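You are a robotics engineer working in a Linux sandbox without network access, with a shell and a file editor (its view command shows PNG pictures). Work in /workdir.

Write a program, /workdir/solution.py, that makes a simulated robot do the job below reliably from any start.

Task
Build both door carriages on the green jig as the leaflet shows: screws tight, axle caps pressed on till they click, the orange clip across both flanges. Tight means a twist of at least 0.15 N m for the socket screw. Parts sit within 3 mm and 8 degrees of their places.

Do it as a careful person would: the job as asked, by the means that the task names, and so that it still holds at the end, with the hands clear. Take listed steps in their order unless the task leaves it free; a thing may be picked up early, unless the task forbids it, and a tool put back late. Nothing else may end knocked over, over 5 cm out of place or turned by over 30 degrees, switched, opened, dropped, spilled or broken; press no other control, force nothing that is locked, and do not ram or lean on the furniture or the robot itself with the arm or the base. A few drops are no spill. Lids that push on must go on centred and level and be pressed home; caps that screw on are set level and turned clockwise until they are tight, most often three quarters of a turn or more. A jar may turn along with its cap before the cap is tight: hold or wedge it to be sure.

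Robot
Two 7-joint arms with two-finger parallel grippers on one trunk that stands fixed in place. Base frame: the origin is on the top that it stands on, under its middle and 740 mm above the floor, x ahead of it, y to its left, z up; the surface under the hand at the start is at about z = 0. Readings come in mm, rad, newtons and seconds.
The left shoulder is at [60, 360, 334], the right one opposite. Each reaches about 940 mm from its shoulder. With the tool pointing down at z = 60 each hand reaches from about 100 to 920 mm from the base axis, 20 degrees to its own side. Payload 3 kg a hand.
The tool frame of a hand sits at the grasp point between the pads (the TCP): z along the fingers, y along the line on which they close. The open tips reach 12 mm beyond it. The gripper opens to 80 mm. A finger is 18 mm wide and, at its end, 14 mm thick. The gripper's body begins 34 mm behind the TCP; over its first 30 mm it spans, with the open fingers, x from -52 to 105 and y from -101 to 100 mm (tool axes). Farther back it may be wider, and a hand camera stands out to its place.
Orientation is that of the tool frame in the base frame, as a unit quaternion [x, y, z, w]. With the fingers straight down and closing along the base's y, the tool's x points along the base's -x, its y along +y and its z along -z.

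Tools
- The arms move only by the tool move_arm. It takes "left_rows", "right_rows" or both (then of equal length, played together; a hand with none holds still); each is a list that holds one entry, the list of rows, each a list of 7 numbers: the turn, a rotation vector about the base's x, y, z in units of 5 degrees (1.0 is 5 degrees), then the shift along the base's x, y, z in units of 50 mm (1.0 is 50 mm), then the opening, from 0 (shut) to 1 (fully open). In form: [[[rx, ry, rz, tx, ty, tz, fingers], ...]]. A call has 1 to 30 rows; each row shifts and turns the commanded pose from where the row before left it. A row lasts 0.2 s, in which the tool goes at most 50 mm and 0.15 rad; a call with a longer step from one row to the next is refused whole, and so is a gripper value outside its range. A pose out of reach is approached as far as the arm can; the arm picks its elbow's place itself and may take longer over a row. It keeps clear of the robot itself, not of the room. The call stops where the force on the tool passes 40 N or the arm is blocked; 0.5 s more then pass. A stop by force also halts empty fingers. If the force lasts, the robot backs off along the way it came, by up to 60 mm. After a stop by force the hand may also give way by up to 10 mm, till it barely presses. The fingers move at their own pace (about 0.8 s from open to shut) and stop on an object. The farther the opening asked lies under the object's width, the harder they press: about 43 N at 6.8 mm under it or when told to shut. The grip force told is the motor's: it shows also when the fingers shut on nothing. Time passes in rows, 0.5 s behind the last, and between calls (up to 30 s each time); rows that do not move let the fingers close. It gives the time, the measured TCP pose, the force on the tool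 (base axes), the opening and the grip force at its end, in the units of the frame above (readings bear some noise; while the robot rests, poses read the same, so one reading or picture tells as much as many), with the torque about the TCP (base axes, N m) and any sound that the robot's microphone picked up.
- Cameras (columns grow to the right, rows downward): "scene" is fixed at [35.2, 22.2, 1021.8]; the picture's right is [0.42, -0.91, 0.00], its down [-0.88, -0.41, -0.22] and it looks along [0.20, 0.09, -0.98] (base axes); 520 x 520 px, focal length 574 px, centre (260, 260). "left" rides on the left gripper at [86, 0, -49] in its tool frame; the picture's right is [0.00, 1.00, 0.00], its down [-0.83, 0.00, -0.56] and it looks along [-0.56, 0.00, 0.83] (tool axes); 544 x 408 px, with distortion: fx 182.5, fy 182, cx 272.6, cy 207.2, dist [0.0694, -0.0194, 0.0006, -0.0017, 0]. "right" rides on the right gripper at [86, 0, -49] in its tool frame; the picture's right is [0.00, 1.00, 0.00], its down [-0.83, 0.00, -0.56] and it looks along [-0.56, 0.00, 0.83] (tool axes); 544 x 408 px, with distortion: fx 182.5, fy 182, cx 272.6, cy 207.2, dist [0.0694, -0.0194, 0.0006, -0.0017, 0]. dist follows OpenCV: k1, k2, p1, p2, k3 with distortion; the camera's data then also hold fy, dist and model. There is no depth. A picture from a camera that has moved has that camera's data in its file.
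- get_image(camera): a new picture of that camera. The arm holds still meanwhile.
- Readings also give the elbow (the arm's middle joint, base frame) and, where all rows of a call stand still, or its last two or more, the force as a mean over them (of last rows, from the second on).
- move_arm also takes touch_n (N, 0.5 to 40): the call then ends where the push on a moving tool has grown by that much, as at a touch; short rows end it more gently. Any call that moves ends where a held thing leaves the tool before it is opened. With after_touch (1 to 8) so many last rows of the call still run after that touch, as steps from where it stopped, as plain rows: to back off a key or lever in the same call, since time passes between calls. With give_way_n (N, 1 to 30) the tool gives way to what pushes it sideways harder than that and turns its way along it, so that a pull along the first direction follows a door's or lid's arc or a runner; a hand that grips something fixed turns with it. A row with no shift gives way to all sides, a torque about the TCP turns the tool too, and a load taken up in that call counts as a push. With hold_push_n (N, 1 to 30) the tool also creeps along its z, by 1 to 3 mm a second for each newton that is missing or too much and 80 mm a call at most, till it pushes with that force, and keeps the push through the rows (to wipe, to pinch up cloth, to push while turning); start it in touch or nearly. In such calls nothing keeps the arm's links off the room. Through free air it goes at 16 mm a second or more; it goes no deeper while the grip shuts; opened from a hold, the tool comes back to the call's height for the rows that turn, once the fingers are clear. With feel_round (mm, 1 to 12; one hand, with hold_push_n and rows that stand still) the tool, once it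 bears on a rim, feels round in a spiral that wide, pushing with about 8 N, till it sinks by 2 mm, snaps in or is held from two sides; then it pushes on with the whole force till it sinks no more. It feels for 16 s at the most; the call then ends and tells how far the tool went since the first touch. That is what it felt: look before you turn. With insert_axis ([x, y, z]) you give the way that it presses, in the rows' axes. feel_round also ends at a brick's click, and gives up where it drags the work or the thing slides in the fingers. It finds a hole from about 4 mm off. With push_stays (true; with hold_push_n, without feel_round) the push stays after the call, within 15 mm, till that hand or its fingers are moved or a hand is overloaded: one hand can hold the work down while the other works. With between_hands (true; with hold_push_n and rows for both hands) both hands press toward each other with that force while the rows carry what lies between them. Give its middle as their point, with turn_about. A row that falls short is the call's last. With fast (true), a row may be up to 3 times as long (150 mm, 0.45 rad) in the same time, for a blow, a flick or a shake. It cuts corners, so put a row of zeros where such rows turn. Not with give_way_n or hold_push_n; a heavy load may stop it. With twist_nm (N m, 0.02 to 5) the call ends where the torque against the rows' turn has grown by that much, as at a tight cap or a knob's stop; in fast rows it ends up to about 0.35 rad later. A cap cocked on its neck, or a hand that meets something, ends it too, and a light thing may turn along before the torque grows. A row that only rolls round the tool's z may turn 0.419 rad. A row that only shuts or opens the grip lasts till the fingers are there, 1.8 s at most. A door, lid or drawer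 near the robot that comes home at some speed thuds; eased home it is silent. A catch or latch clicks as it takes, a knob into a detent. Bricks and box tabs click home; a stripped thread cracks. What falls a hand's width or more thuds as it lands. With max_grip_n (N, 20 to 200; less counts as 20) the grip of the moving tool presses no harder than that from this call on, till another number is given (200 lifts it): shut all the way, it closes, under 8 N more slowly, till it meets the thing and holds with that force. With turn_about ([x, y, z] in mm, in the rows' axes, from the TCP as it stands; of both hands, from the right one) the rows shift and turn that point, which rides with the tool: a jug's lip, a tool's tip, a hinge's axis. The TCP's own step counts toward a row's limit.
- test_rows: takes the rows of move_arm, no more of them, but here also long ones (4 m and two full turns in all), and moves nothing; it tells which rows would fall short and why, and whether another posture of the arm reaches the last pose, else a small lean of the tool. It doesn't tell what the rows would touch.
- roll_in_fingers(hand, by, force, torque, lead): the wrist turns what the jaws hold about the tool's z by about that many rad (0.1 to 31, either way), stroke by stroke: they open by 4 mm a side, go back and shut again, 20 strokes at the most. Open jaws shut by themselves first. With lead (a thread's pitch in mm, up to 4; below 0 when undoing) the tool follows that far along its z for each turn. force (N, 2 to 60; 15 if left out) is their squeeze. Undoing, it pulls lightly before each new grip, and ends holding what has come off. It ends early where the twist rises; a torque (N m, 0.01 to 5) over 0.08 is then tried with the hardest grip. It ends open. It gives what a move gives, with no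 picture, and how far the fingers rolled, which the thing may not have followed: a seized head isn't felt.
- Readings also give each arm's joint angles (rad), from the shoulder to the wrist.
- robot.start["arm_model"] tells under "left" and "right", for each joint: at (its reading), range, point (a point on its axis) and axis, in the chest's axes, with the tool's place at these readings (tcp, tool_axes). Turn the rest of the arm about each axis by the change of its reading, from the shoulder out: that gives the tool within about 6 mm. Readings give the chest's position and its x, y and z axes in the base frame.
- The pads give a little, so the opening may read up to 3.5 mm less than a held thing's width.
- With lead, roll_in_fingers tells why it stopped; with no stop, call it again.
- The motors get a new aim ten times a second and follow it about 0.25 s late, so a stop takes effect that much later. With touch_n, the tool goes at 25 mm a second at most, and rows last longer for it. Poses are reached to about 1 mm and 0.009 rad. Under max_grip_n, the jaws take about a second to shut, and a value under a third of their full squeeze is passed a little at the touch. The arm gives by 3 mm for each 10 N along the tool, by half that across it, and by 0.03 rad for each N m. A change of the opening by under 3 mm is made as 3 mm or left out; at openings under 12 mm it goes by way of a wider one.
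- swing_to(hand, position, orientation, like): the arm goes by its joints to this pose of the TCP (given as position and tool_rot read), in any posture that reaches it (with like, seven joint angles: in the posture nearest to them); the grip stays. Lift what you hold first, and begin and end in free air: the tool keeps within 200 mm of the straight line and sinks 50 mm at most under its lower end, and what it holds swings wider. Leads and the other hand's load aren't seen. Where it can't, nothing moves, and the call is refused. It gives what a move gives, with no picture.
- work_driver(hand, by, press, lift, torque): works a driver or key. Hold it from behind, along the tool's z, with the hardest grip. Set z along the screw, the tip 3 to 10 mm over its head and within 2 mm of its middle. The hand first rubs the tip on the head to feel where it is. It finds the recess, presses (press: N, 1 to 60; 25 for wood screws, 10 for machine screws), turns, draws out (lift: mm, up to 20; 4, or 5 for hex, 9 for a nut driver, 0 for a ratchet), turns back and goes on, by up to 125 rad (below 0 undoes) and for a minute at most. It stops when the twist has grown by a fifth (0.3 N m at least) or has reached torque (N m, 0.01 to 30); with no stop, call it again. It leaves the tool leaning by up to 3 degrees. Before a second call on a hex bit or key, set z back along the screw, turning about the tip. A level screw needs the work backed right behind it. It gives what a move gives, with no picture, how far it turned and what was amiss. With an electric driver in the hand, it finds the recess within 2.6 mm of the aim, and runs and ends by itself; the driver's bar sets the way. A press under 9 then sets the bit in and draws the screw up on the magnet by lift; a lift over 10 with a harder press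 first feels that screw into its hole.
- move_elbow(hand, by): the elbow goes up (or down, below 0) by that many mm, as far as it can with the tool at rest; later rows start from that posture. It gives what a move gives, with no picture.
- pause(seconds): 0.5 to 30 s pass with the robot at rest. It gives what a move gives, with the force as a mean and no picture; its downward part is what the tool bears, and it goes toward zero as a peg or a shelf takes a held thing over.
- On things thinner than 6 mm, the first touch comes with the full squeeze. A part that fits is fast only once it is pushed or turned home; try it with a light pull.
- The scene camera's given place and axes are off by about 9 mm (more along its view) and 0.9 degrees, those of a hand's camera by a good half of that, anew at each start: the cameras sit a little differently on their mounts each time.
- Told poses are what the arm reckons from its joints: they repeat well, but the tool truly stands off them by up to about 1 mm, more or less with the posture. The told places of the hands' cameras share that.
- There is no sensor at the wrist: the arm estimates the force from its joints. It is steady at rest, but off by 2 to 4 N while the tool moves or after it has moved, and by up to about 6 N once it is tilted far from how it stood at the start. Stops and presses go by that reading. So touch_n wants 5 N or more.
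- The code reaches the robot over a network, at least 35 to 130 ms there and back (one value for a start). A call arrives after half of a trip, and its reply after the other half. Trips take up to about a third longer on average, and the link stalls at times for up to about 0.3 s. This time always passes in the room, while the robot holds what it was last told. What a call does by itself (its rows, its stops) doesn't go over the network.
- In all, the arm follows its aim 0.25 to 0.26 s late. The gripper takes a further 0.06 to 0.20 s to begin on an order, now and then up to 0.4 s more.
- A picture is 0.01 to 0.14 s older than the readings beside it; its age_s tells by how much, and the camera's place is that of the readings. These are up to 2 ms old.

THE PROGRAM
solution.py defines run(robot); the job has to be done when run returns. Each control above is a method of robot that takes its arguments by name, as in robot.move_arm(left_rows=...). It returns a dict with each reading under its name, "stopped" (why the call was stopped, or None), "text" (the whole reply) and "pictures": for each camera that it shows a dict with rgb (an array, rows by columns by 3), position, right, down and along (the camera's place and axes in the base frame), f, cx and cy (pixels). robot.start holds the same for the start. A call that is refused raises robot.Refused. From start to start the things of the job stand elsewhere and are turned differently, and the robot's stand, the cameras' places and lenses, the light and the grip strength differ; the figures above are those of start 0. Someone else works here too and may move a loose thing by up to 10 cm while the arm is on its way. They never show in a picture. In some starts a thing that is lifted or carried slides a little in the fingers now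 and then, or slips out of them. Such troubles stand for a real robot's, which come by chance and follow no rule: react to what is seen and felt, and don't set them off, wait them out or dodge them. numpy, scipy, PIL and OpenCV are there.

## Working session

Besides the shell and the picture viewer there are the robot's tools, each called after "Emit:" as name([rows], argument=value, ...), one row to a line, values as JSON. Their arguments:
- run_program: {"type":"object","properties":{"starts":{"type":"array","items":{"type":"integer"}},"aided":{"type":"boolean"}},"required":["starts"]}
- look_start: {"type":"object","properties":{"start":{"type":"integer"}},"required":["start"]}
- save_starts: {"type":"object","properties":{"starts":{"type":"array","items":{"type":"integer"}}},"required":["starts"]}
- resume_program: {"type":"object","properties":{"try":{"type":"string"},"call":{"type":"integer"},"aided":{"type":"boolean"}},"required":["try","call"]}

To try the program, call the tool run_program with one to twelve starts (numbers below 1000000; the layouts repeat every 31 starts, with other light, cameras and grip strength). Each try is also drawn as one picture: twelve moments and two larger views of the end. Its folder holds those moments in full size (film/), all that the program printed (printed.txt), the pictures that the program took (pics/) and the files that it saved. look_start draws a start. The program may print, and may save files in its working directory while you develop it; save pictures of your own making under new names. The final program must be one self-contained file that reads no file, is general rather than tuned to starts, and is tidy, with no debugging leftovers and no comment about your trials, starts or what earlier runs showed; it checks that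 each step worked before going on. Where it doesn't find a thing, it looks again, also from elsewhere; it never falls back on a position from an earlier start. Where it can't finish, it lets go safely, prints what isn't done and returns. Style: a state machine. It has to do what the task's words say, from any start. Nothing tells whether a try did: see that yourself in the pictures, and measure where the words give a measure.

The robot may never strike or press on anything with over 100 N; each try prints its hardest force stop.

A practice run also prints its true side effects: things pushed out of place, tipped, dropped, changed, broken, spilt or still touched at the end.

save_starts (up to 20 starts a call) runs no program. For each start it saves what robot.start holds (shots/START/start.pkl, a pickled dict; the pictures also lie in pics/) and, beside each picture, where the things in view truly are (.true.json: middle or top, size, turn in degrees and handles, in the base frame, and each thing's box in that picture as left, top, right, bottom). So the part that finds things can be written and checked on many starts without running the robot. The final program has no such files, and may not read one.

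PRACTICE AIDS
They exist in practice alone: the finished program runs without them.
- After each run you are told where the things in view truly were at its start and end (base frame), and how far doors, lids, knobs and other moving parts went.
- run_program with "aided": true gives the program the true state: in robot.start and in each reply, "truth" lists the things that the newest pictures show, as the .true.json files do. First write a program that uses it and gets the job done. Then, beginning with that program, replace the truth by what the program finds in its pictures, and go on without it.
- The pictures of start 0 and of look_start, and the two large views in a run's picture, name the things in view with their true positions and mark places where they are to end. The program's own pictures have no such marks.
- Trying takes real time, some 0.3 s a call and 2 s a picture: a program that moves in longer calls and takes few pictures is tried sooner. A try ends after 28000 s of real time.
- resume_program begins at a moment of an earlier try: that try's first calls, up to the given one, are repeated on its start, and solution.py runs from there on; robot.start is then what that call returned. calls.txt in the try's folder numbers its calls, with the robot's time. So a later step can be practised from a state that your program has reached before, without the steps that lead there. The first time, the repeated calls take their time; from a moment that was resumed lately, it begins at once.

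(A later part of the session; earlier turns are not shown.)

Emit:
run_program(starts=[311,312,313,316,317,318,319,320,322,325,326,327], aided=true)

```text
start 311: the program ran to its end; ended at 982 s after 709 calls; force stops 0; side effects: none; picture: runs/061_start311/film.png
truly, at the start (base frame, mm): roller bracket middle [132.0, 63.0, 13.0], turned -21.0 degrees; anti-jump block middle [220.0, -495.0, 11.0], turned -79.0 degrees; door wheel middle [258.0, 81.0, 6.0], turned -119.0 degrees; door wheel middle [372.0, 73.0, 6.0], turned -142.0 degrees; roller bracket middle [444.0, -85.0, 13.0], turned -129.0 degrees; anti-jump block middle [270.0, -358.0, 11.0], turned -4.0 degrees; door wheel middle [494.0, 172.0, 6.0], turned 83.0 degrees; door wheel middle [463.0, 430.0, 6.0], turned 15.0 degrees; pair clip middle [140.0, -171.0, 9.0], turned 23.0 degrees; socket screw middle [145.0, -163.0, 22.0], turned 146.0 degrees; axle cap middle [447.0, -272.0, 6.0], turned 112.0 degrees; axle cap middle [221.0, -289.0, 6.0], turned -40.0 degrees; socket screw middle [491.0, -210.0, 6.0], turned -14.0 degrees; axle cap middle [416.0, -208.0, 6.0], turned 98.0 degrees; axle cap middle [550.0, -401.0, 6.0], turned 174.0 degrees; leaflet middle [638.0, -69.0, 133.0], turned -93.0 degrees
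truly, at the end (base frame, mm): roller bracket middle [317.0, -195.0, 31.0], turned -90.0 degrees; anti-jump block middle [324.0, -196.0, 33.0], turned -90.0 degrees; door wheel middle [333.0, -82.0, 30.0], turned -111.0 degrees; door wheel middle [332.0, -8.0, 30.0], turned -97.0 degrees; roller bracket middle [317.0, -45.0, 31.0], turned -90.0 degrees; anti-jump block middle [324.0, -45.0, 33.0], turned -90.0 degrees; door wheel middle [333.0, -158.0, 30.0], turned 68.0 degrees; door wheel middle [332.0, -232.0, 30.0], turned -61.0 degrees; pair clip middle [286.0, -121.0, 42.0], turned 90.0 degrees; socket screw middle [310.0, -195.0, 31.0], turned -2.0 degrees; axle cap middle [332.0, -82.0, 43.0], turned 21.0 degrees; axle cap middle [332.0, -232.0, 43.0], turned 141.0 degrees; socket screw middle [310.0, -45.0, 31.0], turned -20.0 degrees; axle cap middle [332.0, -8.0, 43.0], turned 159.0 degrees; axle cap middle [332.0, -158.0, 43.0], turned -96.0 degrees; hex key middle [324.0, -535.0, 54.0], turned -89.0 degrees
Both carriages are built.
clock 982 real 1725 cpu 46 calls 709 stage 4 search 0 inspect 2 shove 0 approach 20

start 312: the program ran to its end; ended at 1058 s after 770 calls; force stops 1, the hardest at 40 N; side effects: none; picture: runs/061_start312/film.png
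truly, at the start (base frame, mm): roller bracket middle [363.0, 513.0, 13.0], turned -34.0 degrees; anti-jump block middle [227.0, 121.0, 11.0], turned -23.0 degrees; door wheel middle [201.0, 191.0, 6.0], turned -92.0 degrees; door wheel middle [235.0, 496.0, 6.0], turned -63.0 degrees; roller bracket middle [490.0, 376.0, 13.0], turned -79.0 degrees; anti-jump block middle [575.0, -232.0, 11.0], turned -45.0 degrees; door wheel middle [439.0, 252.0, 6.0], turned 44.0 degrees; door wheel middle [228.0, 593.0, 6.0], turned 23.0 degrees; pair clip middle [363.0, -119.0, 9.0], turned 11.0 degrees; socket screw middle [283.0, -146.0, 5.0], turned -14.0 degrees; axle cap middle [262.0, -260.0, 6.0], turned -7.0 degrees; axle cap middle [424.0, -2.0, 6.0], turned -58.0 degrees; leaflet middle [614.0, 49.0, 133.0], turned -92.0 degrees; hex key middle [416.0, -379.0, 54.0], turned -72.0 degrees
truly, at the end (base frame, mm): roller bracket middle [316.0, 155.0, 31.0], turned -90.0 degrees; anti-jump block middle [323.0, 155.0, 33.0], turned -90.0 degrees; door wheel middle [331.0, 192.0, 30.0], turned -32.0 degrees; door wheel middle [332.0, -32.0, 30.0], turned -78.0 degrees; roller bracket middle [316.0, 5.0, 31.0], turned -90.0 degrees; anti-jump block middle [323.0, 5.0, 33.0], turned -90.0 degrees; door wheel middle [332.0, 118.0, 30.0], turned 75.0 degrees; door wheel middle [332.0, 42.0, 30.0], turned -128.0 degrees; pair clip middle [285.0, 80.0, 42.0], turned 90.0 degrees; socket screw middle [310.0, 155.0, 31.0], turned -1.0 degrees; axle cap middle [332.0, 118.0, 43.0], turned -22.0 degrees; axle cap middle [332.0, -32.0, 43.0], turned 37.0 degrees; socket screw middle [310.0, 5.0, 31.0], turned -4.0 degrees; axle cap middle [332.0, 192.0, 43.0], turned -104.0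 degrees; axle cap middle [332.0, 42.0, 43.0], turned -169.0 degrees; hex key middle [416.0, -379.0, 54.0], turned -72.0 degrees
Both carriages are built.
clock 1058 real 1690 cpu 64 calls 770 stage 5 search 1 inspect 3 shove 1 approach 23
#79 PICK bracket: the fingers did not close on the screw
#99 PICK bracket: the part left the fingers

start 313: the program ran to its end; ended at 1019 s after 738 calls; force stops 2, the hardest at 40 N; side effects: none; picture: runs/061_start313/film.png
truly, at the start (base frame, mm): roller bracket middle [271.0, 306.0, 13.0], turned -5.0 degrees; anti-jump block middle [128.0, -44.0, 11.0], turned -135.0 degrees; door wheel middle [423.0, 398.0, 6.0], turned 143.0 degrees; door wheel middle [437.0, 91.0, 6.0], turned 32.0 degrees; roller bracket middle [446.0, 278.0, 13.0], turned -46.0 degrees; anti-jump block middle [415.0, -464.0, 11.0], turned -36.0 degrees; door wheel middle [334.0, 188.0, 6.0], turned -24.0 degrees; door wheel middle [260.0, 553.0, 6.0], turned 89.0 degrees; pair clip middle [426.0, -161.0, 9.0], turned -160.0 degrees; socket screw middle [438.0, -309.0, 5.0], turned -40.0 degrees; axle cap middle [339.0, -271.0, 6.0], turned -40.0 degrees; axle cap middle [156.0, -106.0, 6.0], turned 70.0 degrees; socket screw middle [392.0, -286.0, 5.0], turned -60.0 degrees; axle cap middle [372.0, -222.0, 6.0], turned -171.0 degrees; leaflet middle [600.0, -51.0, 133.0], turned -91.0 degrees; hex key middle [333.0, -472.0, 54.0], turned -94.0 degrees
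truly, at the end (base frame, mm): roller bracket middle [267.0, -95.0, 31.0], turned -90.0 degrees; anti-jump block middle [274.0, -95.0, 33.0], turned -90.0 degrees; door wheel middle [282.0, -58.0, 30.0], turned 67.0 degrees; door wheel middle [283.0, 19.0, 30.0], turned -27.0 degrees; roller bracket middle [267.0, 55.0, 31.0], turned -90.0 degrees; anti-jump block middle [274.0, 55.0, 33.0], turned -89.0 degrees; door wheel middle [282.0, 93.0, 30.0], turned -71.0 degrees; door wheel middle [282.0, -131.0, 30.0], turned 90.0 degrees; pair clip middle [236.0, -20.0, 42.0], turned 90.0 degrees; socket screw middle [260.0, -95.0, 31.0], turned -43.0 degrees; axle cap middle [282.0, 19.0, 43.0], turned -22.0 degrees; axle cap middle [282.0, -58.0, 43.0], turned 161.0 degrees; socket screw middle [260.0, 55.0, 31.0], turned -40.0 degrees; axle cap middle [282.0, -132.0, 43.0], turned -70.0 degrees; axle cap middle [282.0, 93.0, 43.0], turned -169.0 degrees; hex key middle [333.0, -472.0, 54.0], turned -94.0 degrees
Both carriages are built.
clock 1019 real 1652 cpu 48 calls 738 stage 4 search 2 inspect 3 shove 0 approach 23
#468 APPROACH wheel: the wheel is not where it was
#553 CARRY wheel: the part left the fingers
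#573 CARRY wheel: the part left the fingers

start 316: the program ran to its end; ended at 1017 s after 748 calls; force stops 0; side effects: none; picture: runs/061_start316/film.png
truly, at the start (base frame, mm): roller bracket middle [172.0, 183.0, 13.0], turned 119.0 degrees; anti-jump block middle [439.0, 176.0, 11.0], turned -99.0 degrees; door wheel middle [494.0, 413.0, 6.0], turned 77.0 degrees; door wheel middle [294.0, 385.0, 6.0], turned 66.0 degrees; roller bracket middle [210.0, 602.0, 13.0], turned -169.0 degrees; anti-jump block middle [425.0, 18.0, 11.0], turned -130.0 degrees; door wheel middle [465.0, 285.0, 6.0], turned -113.0 degrees; door wheel middle [339.0, 642.0, 6.0], turned -175.0 degrees; pair clip middle [230.0, -139.0, 9.0], turned -19.0 degrees; axle cap middle [355.0, -64.0, 6.0], turned 64.0 degrees; socket screw middle [494.0, -103.0, 5.0], turned -122.0 degrees; axle cap middle [171.0, -33.0, 6.0], turned 48.0 degrees; axle cap middle [267.0, -251.0, 6.0], turned 65.0 degrees; leaflet middle [641.0, 115.0, 133.0], turned -92.0 degrees; hex key middle [414.0, -253.0, 54.0], turned -77.0 degrees; screw holder middle [403.0, -205.0, 16.0], turned -77.0 degrees
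truly, at the end (base frame, mm): roller bracket middle [316.0, 255.0, 31.0], turned -90.0 degrees; anti-jump block middle [324.0, 105.0, 33.0], turned -89.0 degrees; door wheel middle [332.0, 142.0, 30.0], turned 45.0 degrees; door wheel middle [332.0, 68.0, 30.0], turned -14.0 degrees; roller bracket middle [317.0, 105.0, 31.0], turned -90.0 degrees; anti-jump block middle [323.0, 255.0, 33.0], turned -89.0 degrees; door wheel middle [332.0, 291.0, 30.0], turned 127.0 degrees; door wheel middle [332.0, 218.0, 30.0], turned 49.0 degrees; pair clip middle [285.0, 179.0, 42.0], turned 90.0 degrees; socket screw middle [310.0, 255.0, 31.0], turned -16.0 degrees; axle cap middle [332.0, 68.0, 43.0], turned 78.0 degrees; axle cap middle [332.0, 292.0, 43.0], turned 34.0 degrees; socket screw middle [310.0, 105.0, 31.0], turned -1.0 degrees; axle cap middle [332.0, 218.0, 43.0], turned 154.0 degrees; axle cap middle [332.0, 142.0, 43.0], turned 104.0 degrees
Both carriages are built.
clock 1016 real 1758 cpu 49 calls 748 stage 4 search 1 inspect 3 shove 0 approach 21
#143 APPROACH block: the block is not where it was
#708 CARRY clip: the part left the fingers

start 317: the program ran to its end; ended at 1040 s after 765 calls; force stops 0; side effects: none; picture: runs/061_start317/film.png
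truly, at the start (base frame, mm): roller bracket middle [197.0, 526.0, 13.0], turned -16.0 degrees; anti-jump block middle [467.0, 133.0, 11.0], turned -99.0 degrees; door wheel middle [129.0, 170.0, 6.0], turned 27.0 degrees; door wheel middle [224.0, 250.0, 6.0], turned 170.0 degrees; roller bracket middle [507.0, 527.0, 13.0], turned -51.0 degrees; anti-jump block middle [152.0, -58.0, 11.0], turned -135.0 degrees; door wheel middle [466.0, 678.0, 6.0], turned -111.0 degrees; door wheel middle [318.0, 681.0, 6.0], turned -79.0 degrees; pair clip middle [448.0, 14.0, 9.0], turned 58.0 degrees; socket screw middle [273.0, -233.0, 5.0], turned -115.0 degrees; axle cap middle [214.0, -272.0, 6.0], turned 62.0 degrees; axle cap middle [372.0, -73.0, 6.0], turned 139.0 degrees; axle cap middle [233.0, 76.0, 6.0], turned -6.0 degrees; axle cap middle [289.0, -52.0, 6.0], turned 59.0 degrees; leaflet middle [647.0, 161.0, 133.0], turned -91.0 degrees; hex key middle [424.0, -248.0, 54.0], turned -81.0 degrees
truly, at the end (base frame, mm): roller bracket middle [316.0, 105.0, 31.0], turned -90.0 degrees; anti-jump block middle [324.0, 254.0, 33.0], turned -90.0 degrees; door wheel middle [332.0, 292.0, 30.0], turned 43.0 degrees; door wheel middle [332.0, 217.0, 30.0], turned -116.0 degrees; roller bracket middle [316.0, 254.0, 31.0], turned -90.0 degrees; anti-jump block middle [324.0, 105.0, 33.0], turned -90.0 degrees; door wheel middle [332.0, 69.0, 30.0], turned -54.0 degrees; door wheel middle [332.0, 142.0, 30.0], turned 146.0 degrees; pair clip middle [285.0, 180.0, 42.0], turned 90.0 degrees; socket screw middle [310.0, 255.0, 31.0], turned 1.0 degrees; axle cap middle [332.0, 68.0, 43.0], turned 92.0 degrees; axle cap middle [332.0, 217.0, 43.0], turned 139.0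 degrees; socket screw middle [310.0, 105.0, 31.0], turned 1.0 degrees; axle cap middle [332.0, 142.0, 43.0], turned -96.0 degrees; axle cap middle [332.0, 292.0, 42.0], turned 89.0 degrees
Both carriages are built.
clock 1040 real 1784 cpu 52 calls 765 stage 4 search 3 inspect 3 shove 0 approach 22
#196 CARRY screw: the part left the fingers
#506 CARRY wheel: the part left the fingers
#609 CARRY wheel: the part left the fingers

start 318: the program ran to its end; ended at 924 s after 658 calls; force stops 0; side effects: none; picture: runs/061_start318/film.png
truly, at the start (base frame, mm): roller bracket middle [216.0, 293.0, 13.0], turned -22.0 degrees; anti-jump block middle [172.0, -42.0, 11.0], turned -66.0 degrees; door wheel middle [288.0, 460.0, 6.0], turned -156.0 degrees; door wheel middle [376.0, 512.0, 6.0], turned -146.0 degrees; roller bracket middle [387.0, 316.0, 13.0], turned -176.0 degrees; anti-jump block middle [223.0, 54.0, 11.0], turned 55.0 degrees; door wheel middle [505.0, 123.0, 6.0], turned 131.0 degrees; door wheel middle [300.0, 526.0, 6.0], turned -170.0 degrees; pair clip middle [415.0, 126.0, 9.0], turned 93.0 degrees; socket screw middle [460.0, -111.0, 5.0], turned 29.0 degrees; axle cap middle [258.0, -201.0, 6.0], turned -21.0 degrees; axle cap middle [444.0, -52.0, 6.0], turned -82.0 degrees; socket screw middle [296.0, 95.0, 24.0], turned 110.0 degrees; axle cap middle [485.0, -379.0, 6.0], turned 55.0 degrees; axle cap middle [234.0, -250.0, 6.0], turned -106.0 degrees; leaflet middle [652.0, 94.0, 133.0], turned -91.0 degrees
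truly, at the end (base frame, mm): roller bracket middle [317.0, 5.0, 31.0], turned -91.0 degrees; anti-jump block middle [323.0, 155.0, 33.0], turned -90.0 degrees; door wheel middle [332.0, -33.0, 30.0], turned 121.0 degrees; door wheel middle [332.0, 118.0, 30.0], turned 131.0 degrees; roller bracket middle [316.0, 155.0, 31.0], turned -90.0 degrees; anti-jump block middle [323.0, 5.0, 33.0], turned -91.0 degrees; door wheel middle [332.0, 192.0, 30.0], turned 57.0 degrees; door wheel middle [333.0, 41.0, 30.0], turned 100.0 degrees; pair clip middle [285.0, 80.0, 42.0], turned 91.0 degrees; socket screw middle [310.0, 155.0, 31.0], turned -10.0 degrees; axle cap middle [332.0, 118.0, 43.0], turned 24.0 degrees; axle cap middle [332.0, 192.0, 43.0], turned -112.0 degrees; socket screw middle [310.0, 5.0, 31.0], turned -10.0 degrees; axle cap middle [332.0, -33.0, 43.0], turned 71.0 degrees; axle cap middle [332.0, 41.0, 43.0], turned -71.0 degrees
Both carriages are built.
clock 924 real 1500 cpu 40 calls 657 stage 2 search 1 inspect 2 shove 0 approach 18
#450 CARRY wheel: the part left the fingers

start 319: the program ran to its end; ended at 993 s after 719 calls; force stops 0; side effects: none; picture: runs/061_start319/film.png
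truly, at the start (base frame, mm): roller bracket middle [174.0, 196.0, 13.0], turned -76.0 degrees; anti-jump block middle [460.0, 114.0, 11.0], turned 1.0 degrees; door wheel middle [428.0, 191.0, 6.0], turned -2.0 degrees; door wheel middle [414.0, 548.0, 6.0], turned -81.0 degrees; roller bracket middle [283.0, 512.0, 13.0], turned -74.0 degrees; anti-jump block middle [504.0, -226.0, 11.0], turned -140.0 degrees; door wheel middle [538.0, 530.0, 6.0], turned 36.0 degrees; door wheel middle [486.0, 451.0, 6.0], turned -23.0 degrees; pair clip middle [259.0, -146.0, 9.0], turned -111.0 degrees; socket screw middle [211.0, -48.0, 5.0], turned -145.0 degrees; axle cap middle [194.0, -54.0, 6.0], turned 43.0 degrees; axle cap middle [204.0, -97.0, 6.0], turned 43.0 degrees; socket screw middle [505.0, -60.0, 5.0], turned 54.0 degrees; axle cap middle [214.0, 15.0, 6.0], turned -80.0 degrees; axle cap middle [459.0, 26.0, 6.0], turned -47.0 degrees; leaflet middle [639.0, 86.0, 133.0], turned -93.0 degrees
truly, at the end (base frame, mm): roller bracket middle [316.0, 205.0, 31.0], turned -90.0 degrees; anti-jump block middle [323.0, 206.0, 33.0], turned -90.0 degrees; door wheel middle [331.0, 242.0, 30.0], turned -107.0 degrees; door wheel middle [332.0, 169.0, 30.0], turned 159.0 degrees; roller bracket middle [316.0, 55.0, 31.0], turned -90.0 degrees; anti-jump block middle [324.0, 55.0, 33.0], turned -90.0 degrees; door wheel middle [332.0, 19.0, 30.0], turned -38.0 degrees; door wheel middle [332.0, 93.0, 30.0], turned -82.0 degrees; pair clip middle [285.0, 129.0, 42.0], turned -90.0 degrees; socket screw middle [310.0, 205.0, 31.0], turned -42.0 degrees; axle cap middle [332.0, 168.0, 43.0], turned 59.0 degrees; axle cap middle [332.0, 19.0, 43.0], turned 74.0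 degrees; socket screw middle [310.0, 55.0, 31.0], turned -42.0 degrees; axle cap middle [332.0, 242.0, 43.0], turned -50.0 degrees; axle cap middle [332.0, 92.0, 43.0], turned -76.0 degrees
Both carriages are built.
clock 993 real 1608 cpu 53 calls 718 stage 4 search 0 inspect 1 shove 0 approach 20
#57 APPROACH bracket: the screw is not where it was
#687 CARRY clip: swing_to was refused: it found no way there; nothing moved

start 320: the program ran to its end; ended at 594 s after 383 calls; force stops 0; side effects: none; picture: runs/061_start320/film.png
truly, at the start (base frame, mm): roller bracket middle [245.0, 306.0, 13.0], turned 8.0 degrees; anti-jump block middle [195.0, -225.0, 11.0], turned 29.0 degrees; door wheel middle [169.0, 60.0, 6.0], turned -58.0 degrees; door wheel middle [345.0, 350.0, 6.0], turned 150.0 degrees; roller bracket middle [255.0, 464.0, 13.0], turned 75.0 degrees; anti-jump block middle [236.0, 61.0, 11.0], turned 25.0 degrees; door wheel middle [493.0, 410.0, 6.0], turned 157.0 degrees; door wheel middle [411.0, 306.0, 6.0], turned 119.0 degrees; pair clip middle [437.0, -109.0, 9.0], turned 134.0 degrees; socket screw middle [466.0, -219.0, 5.0], turned -158.0 degrees; axle cap middle [503.0, -138.0, 6.0], turned 81.0 degrees; axle cap middle [262.0, -337.0, 6.0], turned -117.0 degrees; socket screw middle [301.0, -364.0, 5.0], turned -118.0 degrees; axle cap middle [231.0, -81.0, 6.0], turned -170.0 degrees; axle cap middle [343.0, -453.0, 6.0], turned 134.0 degrees; leaflet middle [596.0, 105.0, 133.0], turned -90.0 degrees
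truly, at the end (base frame, mm): roller bracket middle [317.0, -95.0, 31.0], turned -91.0 degrees; anti-jump block middle [324.0, -95.0, 33.0], turned -91.0 degrees; door wheel middle [169.0, 60.0, 6.0], turned -58.0 degrees; door wheel middle [345.0, 350.0, 6.0], turned 150.0 degrees; roller bracket middle [316.0, 55.0, 31.0], turned -90.0 degrees; anti-jump block middle [324.0, 55.0, 33.0], turned -90.0 degrees; door wheel middle [493.0, 410.0, 6.0], turned 157.0 degrees; door wheel middle [411.0, 306.0, 6.0], turned 119.0 degrees; pair clip middle [437.0, -109.0, 9.0], turned 134.0 degrees; socket screw middle [320.0, 62.0, 41.0], turned 112.0 degrees; axle cap middle [503.0, -138.0, 6.0], turned 81.0 degrees; axle cap middle [262.0, -337.0, 6.0], turned -117.0 degrees; socket screw middle [301.0, -364.0, 5.0], turned -118.0 degrees; axle cap middle [231.0, -81.0, 6.0], turned -170.0 degrees; axle cap middle [343.0, -453.0, 6.0], turned 134.0 degrees; hex key middle [470.0, -406.0, 54.0], turned -61.0 degrees
Not done: screw in the left bracket, screw in the right bracket, wheel on the left axle of the left bracket, wheel on the right axle of the left bracket, wheel on the left axle of the right bracket, wheel on the right axle of the right bracket, cap on the left axle of the left bracket, cap on the right axle of the left bracket, cap on the left axle of the right bracket, cap on the right axle of the right bracket, clip (the fingers did not close on the screw).
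clock 594 real 965 cpu 34 calls 383 stage 4 search 0 inspect 0 shove 0 approach 9
#236 TIGHTEN screw: the fingers did not close on the screw
#243 TIGHTEN screw: the fingers did not close on the screw
#252 TIGHTEN screw: the fingers did not close on the screw
#262 TIGHTEN screw: the fingers did not close on the screw
#271 TIGHTEN screw: the fingers did not close on the screw
#278 TIGHTEN screw: the fingers did not close on the screw
#286 TIGHTEN screw: the fingers did not close on the screw
#295 TIGHTEN screw: the fingers did not close on the screw

start 322: the program ran to its end; ended at 1114 s after 796 calls; force stops 1, the hardest at 40 N; side effects: none; picture: runs/061_start322/film.png
truly, at the start (base frame, mm): roller bracket middle [78.0, 181.0, 13.0], turned 150.0 degrees; anti-jump block middle [139.0, -512.0, 11.0], turned -155.0 degrees; door wheel middle [359.0, 245.0, 6.0], turned 137.0 degrees; door wheel middle [451.0, 195.0, 6.0], turned 156.0 degrees; roller bracket middle [421.0, -13.0, 13.0], turned -87.0 degrees; anti-jump block middle [494.0, -232.0, 11.0], turned 119.0 degrees; door wheel middle [140.0, -79.0, 6.0], turned 168.0 degrees; door wheel middle [273.0, 345.0, 6.0], turned 80.0 degrees; pair clip middle [438.0, -151.0, 9.0], turned 180.0 degrees; socket screw middle [493.0, -515.0, 5.0], turned -30.0 degrees; axle cap middle [189.0, -434.0, 6.0], turned -86.0 degrees; axle cap middle [395.0, -312.0, 6.0], turned -71.0 degrees; socket screw middle [482.0, -483.0, 5.0], turned 73.0 degrees; axle cap middle [215.0, -537.0, 6.0], turned 56.0 degrees; axle cap middle [245.0, -327.0, 6.0], turned -38.0 degrees; hex key middle [404.0, -544.0, 54.0], turned -63.0 degrees
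truly, at the end (base frame, mm): roller bracket middle [316.0, -45.0, 31.0], turned -90.0 degrees; anti-jump block middle [323.0, -194.0, 33.0], turned -90.0 degrees; door wheel middle [332.0, -81.0, 30.0], turned 91.0 degrees; door wheel middle [332.0, -7.0, 30.0], turned 37.0 degrees; roller bracket middle [316.0, -195.0, 31.0], turned -90.0 degrees; anti-jump block middle [323.0, -44.0, 33.0], turned -90.0 degrees; door wheel middle [332.0, -157.0, 30.0], turned 78.0 degrees; door wheel middle [332.0, -231.0, 30.0], turned -3.0 degrees; pair clip middle [285.0, -120.0, 42.0], turned 89.0 degrees; socket screw middle [310.0, -195.0, 31.0], turned -37.0 degrees; axle cap middle [332.0, -231.0, 43.0], turned -10.0 degrees; axle cap middle [332.0, -8.0, 43.0], turned -72.0 degrees; socket screw middle [310.0, -45.0, 31.0], turned -38.0 degrees; axle cap middle [332.0, -82.0, 43.0], turned -170.0 degrees; axle cap middle [332.0, -157.0, 43.0], turned 75.0 degrees; hex key middle [404.0, -544.0, 54.0], turned -63.0 degrees
Both carriages are built.
clock 1114 real 1811 cpu 60 calls 796 stage 9 search 1 inspect 2 shove 0 approach 27
#67 STAGE bracket: the part left the fingers
#148 APPROACH block: the block is not where it was

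start 325: the program ran to its end; ended at 1085 s after 795 calls; force stops 0; side effects: none; picture: runs/061_start325/film.png
truly, at the start (base frame, mm): roller bracket middle [454.0, 182.0, 13.0], turned -123.0 degrees; anti-jump block middle [156.0, -186.0, 11.0], turned -85.0 degrees; door wheel middle [386.0, 287.0, 6.0], turned 20.0 degrees; door wheel middle [433.0, -7.0, 6.0], turned -71.0 degrees; roller bracket middle [252.0, 305.0, 13.0], turned -55.0 degrees; anti-jump block middle [546.0, -424.0, 11.0], turned 61.0 degrees; door wheel middle [335.0, 93.0, 6.0], turned 144.0 degrees; pair clip middle [377.0, -342.0, 9.0], turned 51.0 degrees; socket screw middle [299.0, -487.0, 5.0], turned -108.0 degrees; axle cap middle [218.0, -274.0, 6.0], turned 68.0 degrees; axle cap middle [102.0, -507.0, 6.0], turned 104.0 degrees; socket screw middle [393.0, -272.0, 5.0], turned 2.0 degrees; axle cap middle [267.0, -424.0, 6.0], turned -68.0 degrees; axle cap middle [198.0, -369.0, 6.0], turned -20.0 degrees; hex key middle [399.0, -536.0, 54.0], turned -92.0 degrees; screw holder middle [401.0, -486.0, 16.0], turned -92.0 degrees
truly, at the end (base frame, mm): roller bracket middle [316.0, -45.0, 31.0], turned -90.0 degrees; anti-jump block middle [324.0, -45.0, 33.0], turned -91.0 degrees; door wheel middle [332.0, -158.0, 30.0], turned -39.0 degrees; door wheel middle [332.0, -8.0, 30.0], turned 138.0 degrees; roller bracket middle [316.0, -195.0, 31.0], turned -89.0 degrees; anti-jump block middle [324.0, -195.0, 33.0], turned -89.0 degrees; door wheel middle [332.0, -82.0, 30.0], turned 113.0 degrees; door wheel middle [332.0, -232.0, 30.0], turned 8.0 degrees; pair clip middle [285.0, -121.0, 42.0], turned 90.0 degrees; socket screw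 middle [310.0, -195.0, 31.0], turned -28.0 degrees; axle cap middle [332.0, -8.0, 43.0], turned 81.0 degrees; axle cap middle [332.0, -158.0, 43.0], turned -117.0 degrees; socket screw middle [310.0, -45.0, 31.0], turned 2.0 degrees; axle cap middle [332.0, -82.0, 43.0], turned 8.0 degrees; axle cap middle [332.0, -232.0, 43.0], turned 156.0 degrees; hex key middle [399.0, -536.0, 54.0], turned -92.0 degrees
Both carriages are built.
clock 1084 real 1841 cpu 49 calls 794 stage 7 search 0 inspect 0 shove 0 approach 23

start 326: the program ran to its end; ended at 1064 s after 713 calls; force stops 0; side effects: none; picture: runs/061_start326/film.png
truly, at the start (base frame, mm): roller bracket middle [208.0, 79.0, 13.0], turned -91.0 degrees; anti-jump block middle [155.0, -470.0, 11.0], turned 119.0 degrees; door wheel middle [222.0, 494.0, 6.0], turned -26.0 degrees; roller bracket middle [481.0, 47.0, 13.0], turned 100.0 degrees; anti-jump block middle [228.0, -32.0, 11.0], turned 158.0 degrees; door wheel middle [347.0, 239.0, 6.0], turned -18.0 degrees; door wheel middle [406.0, 313.0, 6.0], turned 160.0 degrees; pair clip middle [426.0, -96.0, 9.0], turned -44.0 degrees; socket screw middle [218.0, -204.0, 6.0], turned -92.0 degrees; axle cap middle [221.0, -139.0, 6.0], turned 99.0 degrees; axle cap middle [320.0, -392.0, 6.0], turned 105.0 degrees; socket screw middle [209.0, -252.0, 5.0], turned -58.0 degrees; axle cap middle [343.0, -488.0, 6.0], turned -151.0 degrees; axle cap middle [336.0, -288.0, 6.0], turned 145.0 degrees; leaflet middle [638.0, -34.0, 133.0], turned -90.0 degrees; leaflet middle [931.0, -20.0, 133.0], turned 90.0 degrees
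truly, at the end (base frame, mm): roller bracket middle [317.0, 55.0, 31.0], turned -90.0 degrees; anti-jump block middle [324.0, -95.0, 33.0], turned -89.0 degrees; door wheel middle [332.0, -58.0, 30.0], turned 84.0 degrees; door wheel middle [332.0, -132.0, 30.0], turned -64.0 degrees; roller bracket middle [316.0, -95.0, 31.0], turned -90.0 degrees; anti-jump block middle [324.0, 55.0, 33.0], turned -89.0 degrees; door wheel middle [333.0, 19.0, 30.0], turned 129.0 degrees; pair clip middle [285.0, -20.0, 42.0], turned -91.0 degrees; socket screw middle [310.0, 55.0, 31.0], turned -35.0 degrees; axle cap middle [332.0, -58.0, 43.0], turned 24.0 degrees; axle cap middle [332.0, -132.0, 43.0], turned -161.0 degrees; socket screw middle [310.0, -95.0, 31.0], turned -37.0 degrees; axle cap middle [332.0, 19.0, 43.0], turned -167.0 degrees; hex key middle [435.0, -407.0, 54.0], turned -110.0 degrees; screw holder middle [452.0, -360.0, 16.0], turned -110.0 degrees
Both carriages are built.
clock 1064 real 1704 cpu 60 calls 713 stage 5 search 0 inspect 1 shove 1 approach 20

start 327: the program ran to its end; ended at 1039 s after 749 calls; force stops 1, the hardest at 40 N; side effects: none; picture: runs/061_start327/film.png
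truly, at the start (base frame, mm): roller bracket middle [247.0, 258.0, 13.0], turned 63.0 degrees; anti-jump block middle [407.0, -569.0, 11.0], turned 96.0 degrees; door wheel middle [518.0, 99.0, 6.0], turned -64.0 degrees; door wheel middle [273.0, 113.0, 6.0], turned 119.0 degrees; roller bracket middle [132.0, -90.0, 13.0], turned -98.0 degrees; anti-jump block middle [184.0, -201.0, 11.0], turned -32.0 degrees; door wheel middle [355.0, 91.0, 6.0], turned 101.0 degrees; door wheel middle [371.0, 419.0, 6.0], turned -57.0 degrees; pair clip middle [228.0, -470.0, 9.0], turned -65.0 degrees; socket screw middle [385.0, -152.0, 5.0], turned -130.0 degrees; axle cap middle [300.0, -511.0, 6.0], turned -103.0 degrees; axle cap middle [422.0, -300.0, 6.0], turned -5.0 degrees; socket screw middle [396.0, -339.0, 5.0], turned -110.0 degrees; axle cap middle [381.0, -299.0, 6.0], turned 119.0 degrees; axle cap middle [299.0, -374.0, 6.0], turned 124.0 degrees; leaflet middle [631.0, -209.0, 133.0], turned -91.0 degrees
truly, at the end (base frame, mm): roller bracket middle [317.0, -45.0, 31.0], turned -90.0 degrees; anti-jump block middle [324.0, -196.0, 33.0], turned -90.0 degrees; door wheel middle [332.0, -8.0, 30.0], turned 146.0 degrees; door wheel middle [332.0, -159.0, 30.0], turned 104.0 degrees; roller bracket middle [317.0, -195.0, 31.0], turned -90.0 degrees; anti-jump block middle [324.0, -45.0, 33.0], turned -90.0 degrees; door wheel middle [332.0, -82.0, 30.0], turned 116.0 degrees; door wheel middle [332.0, -232.0, 30.0], turned -147.0 degrees; pair clip middle [286.0, -120.0, 42.0], turned -90.0 degrees; socket screw middle [310.0, -45.0, 31.0], turned -6.0 degrees; axle cap middle [332.0, -159.0, 43.0], turned 17.0 degrees; axle cap middle [332.0, -82.0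, 43.0], turned -5.0 degrees; socket screw middle [310.0, -195.0, 31.0], turned -6.0 degrees; axle cap middle [332.0, -8.0, 43.0], turned 44.0 degrees; axle cap middle [332.0, -233.0, 43.0], turned -174.0 degrees; hex key middle [470.0, -453.0, 54.0], turned -64.0 degrees
Both carriages are built.
clock 1039 real 1656 cpu 64 calls 749 stage 4 search 0 inspect 4 shove 1 approach 21
#58 APPROACH bracket: the screw is not where it was
#71 APPROACH bracket: the screw is not where it was
```

```bash
cd /workdir; ls runs | tail -15; wc -l src/*; cat dev/lg.sh dev/brief.sh; grep -n "" runs/061_start320/printed.txt | head -50
```

```text
060_start337
060_start367
060_start398
061_start311
061_start312
061_start313
061_start316
061_start317
061_start318
061_start319
061_start320
061_start322
061_start325
061_start326
061_start327
    97 src/10_head.py
   129 src/20_shapes.py
    36 src/25_things.py
   209 src/30_camera.py
   317 src/40_sight.py
   110 src/50_chain.py
   251 src/55_room.py
   342 src/60_arm.py
   479 src/70_plan.py
   530 src/90_job.py
  2500 total
#!/bin/bash
# lg.sh run from to
awk -v a=$2 -v b=$3 '{ if (match($0,/#[0-9]+/)) n=substr($0,RSTART+1,RLENGTH-1)+0; if (n>=a && n<=b) print }' /workdir/runs/$1/log.txt | sed -E 's/stopped in row [0-9]* \([a-z]* hand\)://; s/; the commanded.*//; s/the force on the tool changed by as much as was asked/TOUCH/; s/the torque grew by the amount asked/TWIST/; s/move_ //; s/^ +/ /; s/-0\.0/0/g; s/\.0([],])/\1/g; s/, /,/g' | cut -c1-200
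#!/bin/bash
# brief.sh run from to : states, grips, troubles
/workdir/dev/lg.sh $1 $2 $3 | grep "^==\|grip \|TROUBLE\|locate\|XX\|REFUSED" | grep -v "^== CHOOSE\|^== RECOVER" | sed -E 's/^== ([A-Z]+) .* (#[0-9]+)$/\1\2/; s/ shove False//; s/ astray False//; s/ cpu [0-9.]+//' | awk '/^[A-Z]+#/{printf "%s ", $0; n=1; next} {if(n)print ""; n=0; print}'; echo
1:Not done: screw in the left bracket, screw in the right bracket, wheel on the left axle of the left bracket, wheel on the right axle of the left bracket, wheel on the left axle of the right bracket, wheel on the right axle of the right bracket, cap on the left axle of the left bracket, cap on the right axle of the left bracket, cap on the left axle of the right bracket, cap on the right axle of the right bracket, clip (the fingers did not close on the screw).
2:clock 594 real 965 cpu 34 calls 383 stage 4 search 0 inspect 0 shove 0 approach 9
3:#236 TIGHTEN screw: the fingers did not close on the screw
4:#243 TIGHTEN screw: the fingers did not close on the screw
5:#252 TIGHTEN screw: the fingers did not close on the screw
6:#262 TIGHTEN screw: the fingers did not close on the screw
7:#271 TIGHTEN screw: the fingers did not close on the screw
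8:#278 TIGHTEN screw: the fingers did not close on the screw
9:#286 TIGHTEN screw: the fingers did not close on the screw
10:#295 TIGHTEN screw: the fingers did not close on the screw
```

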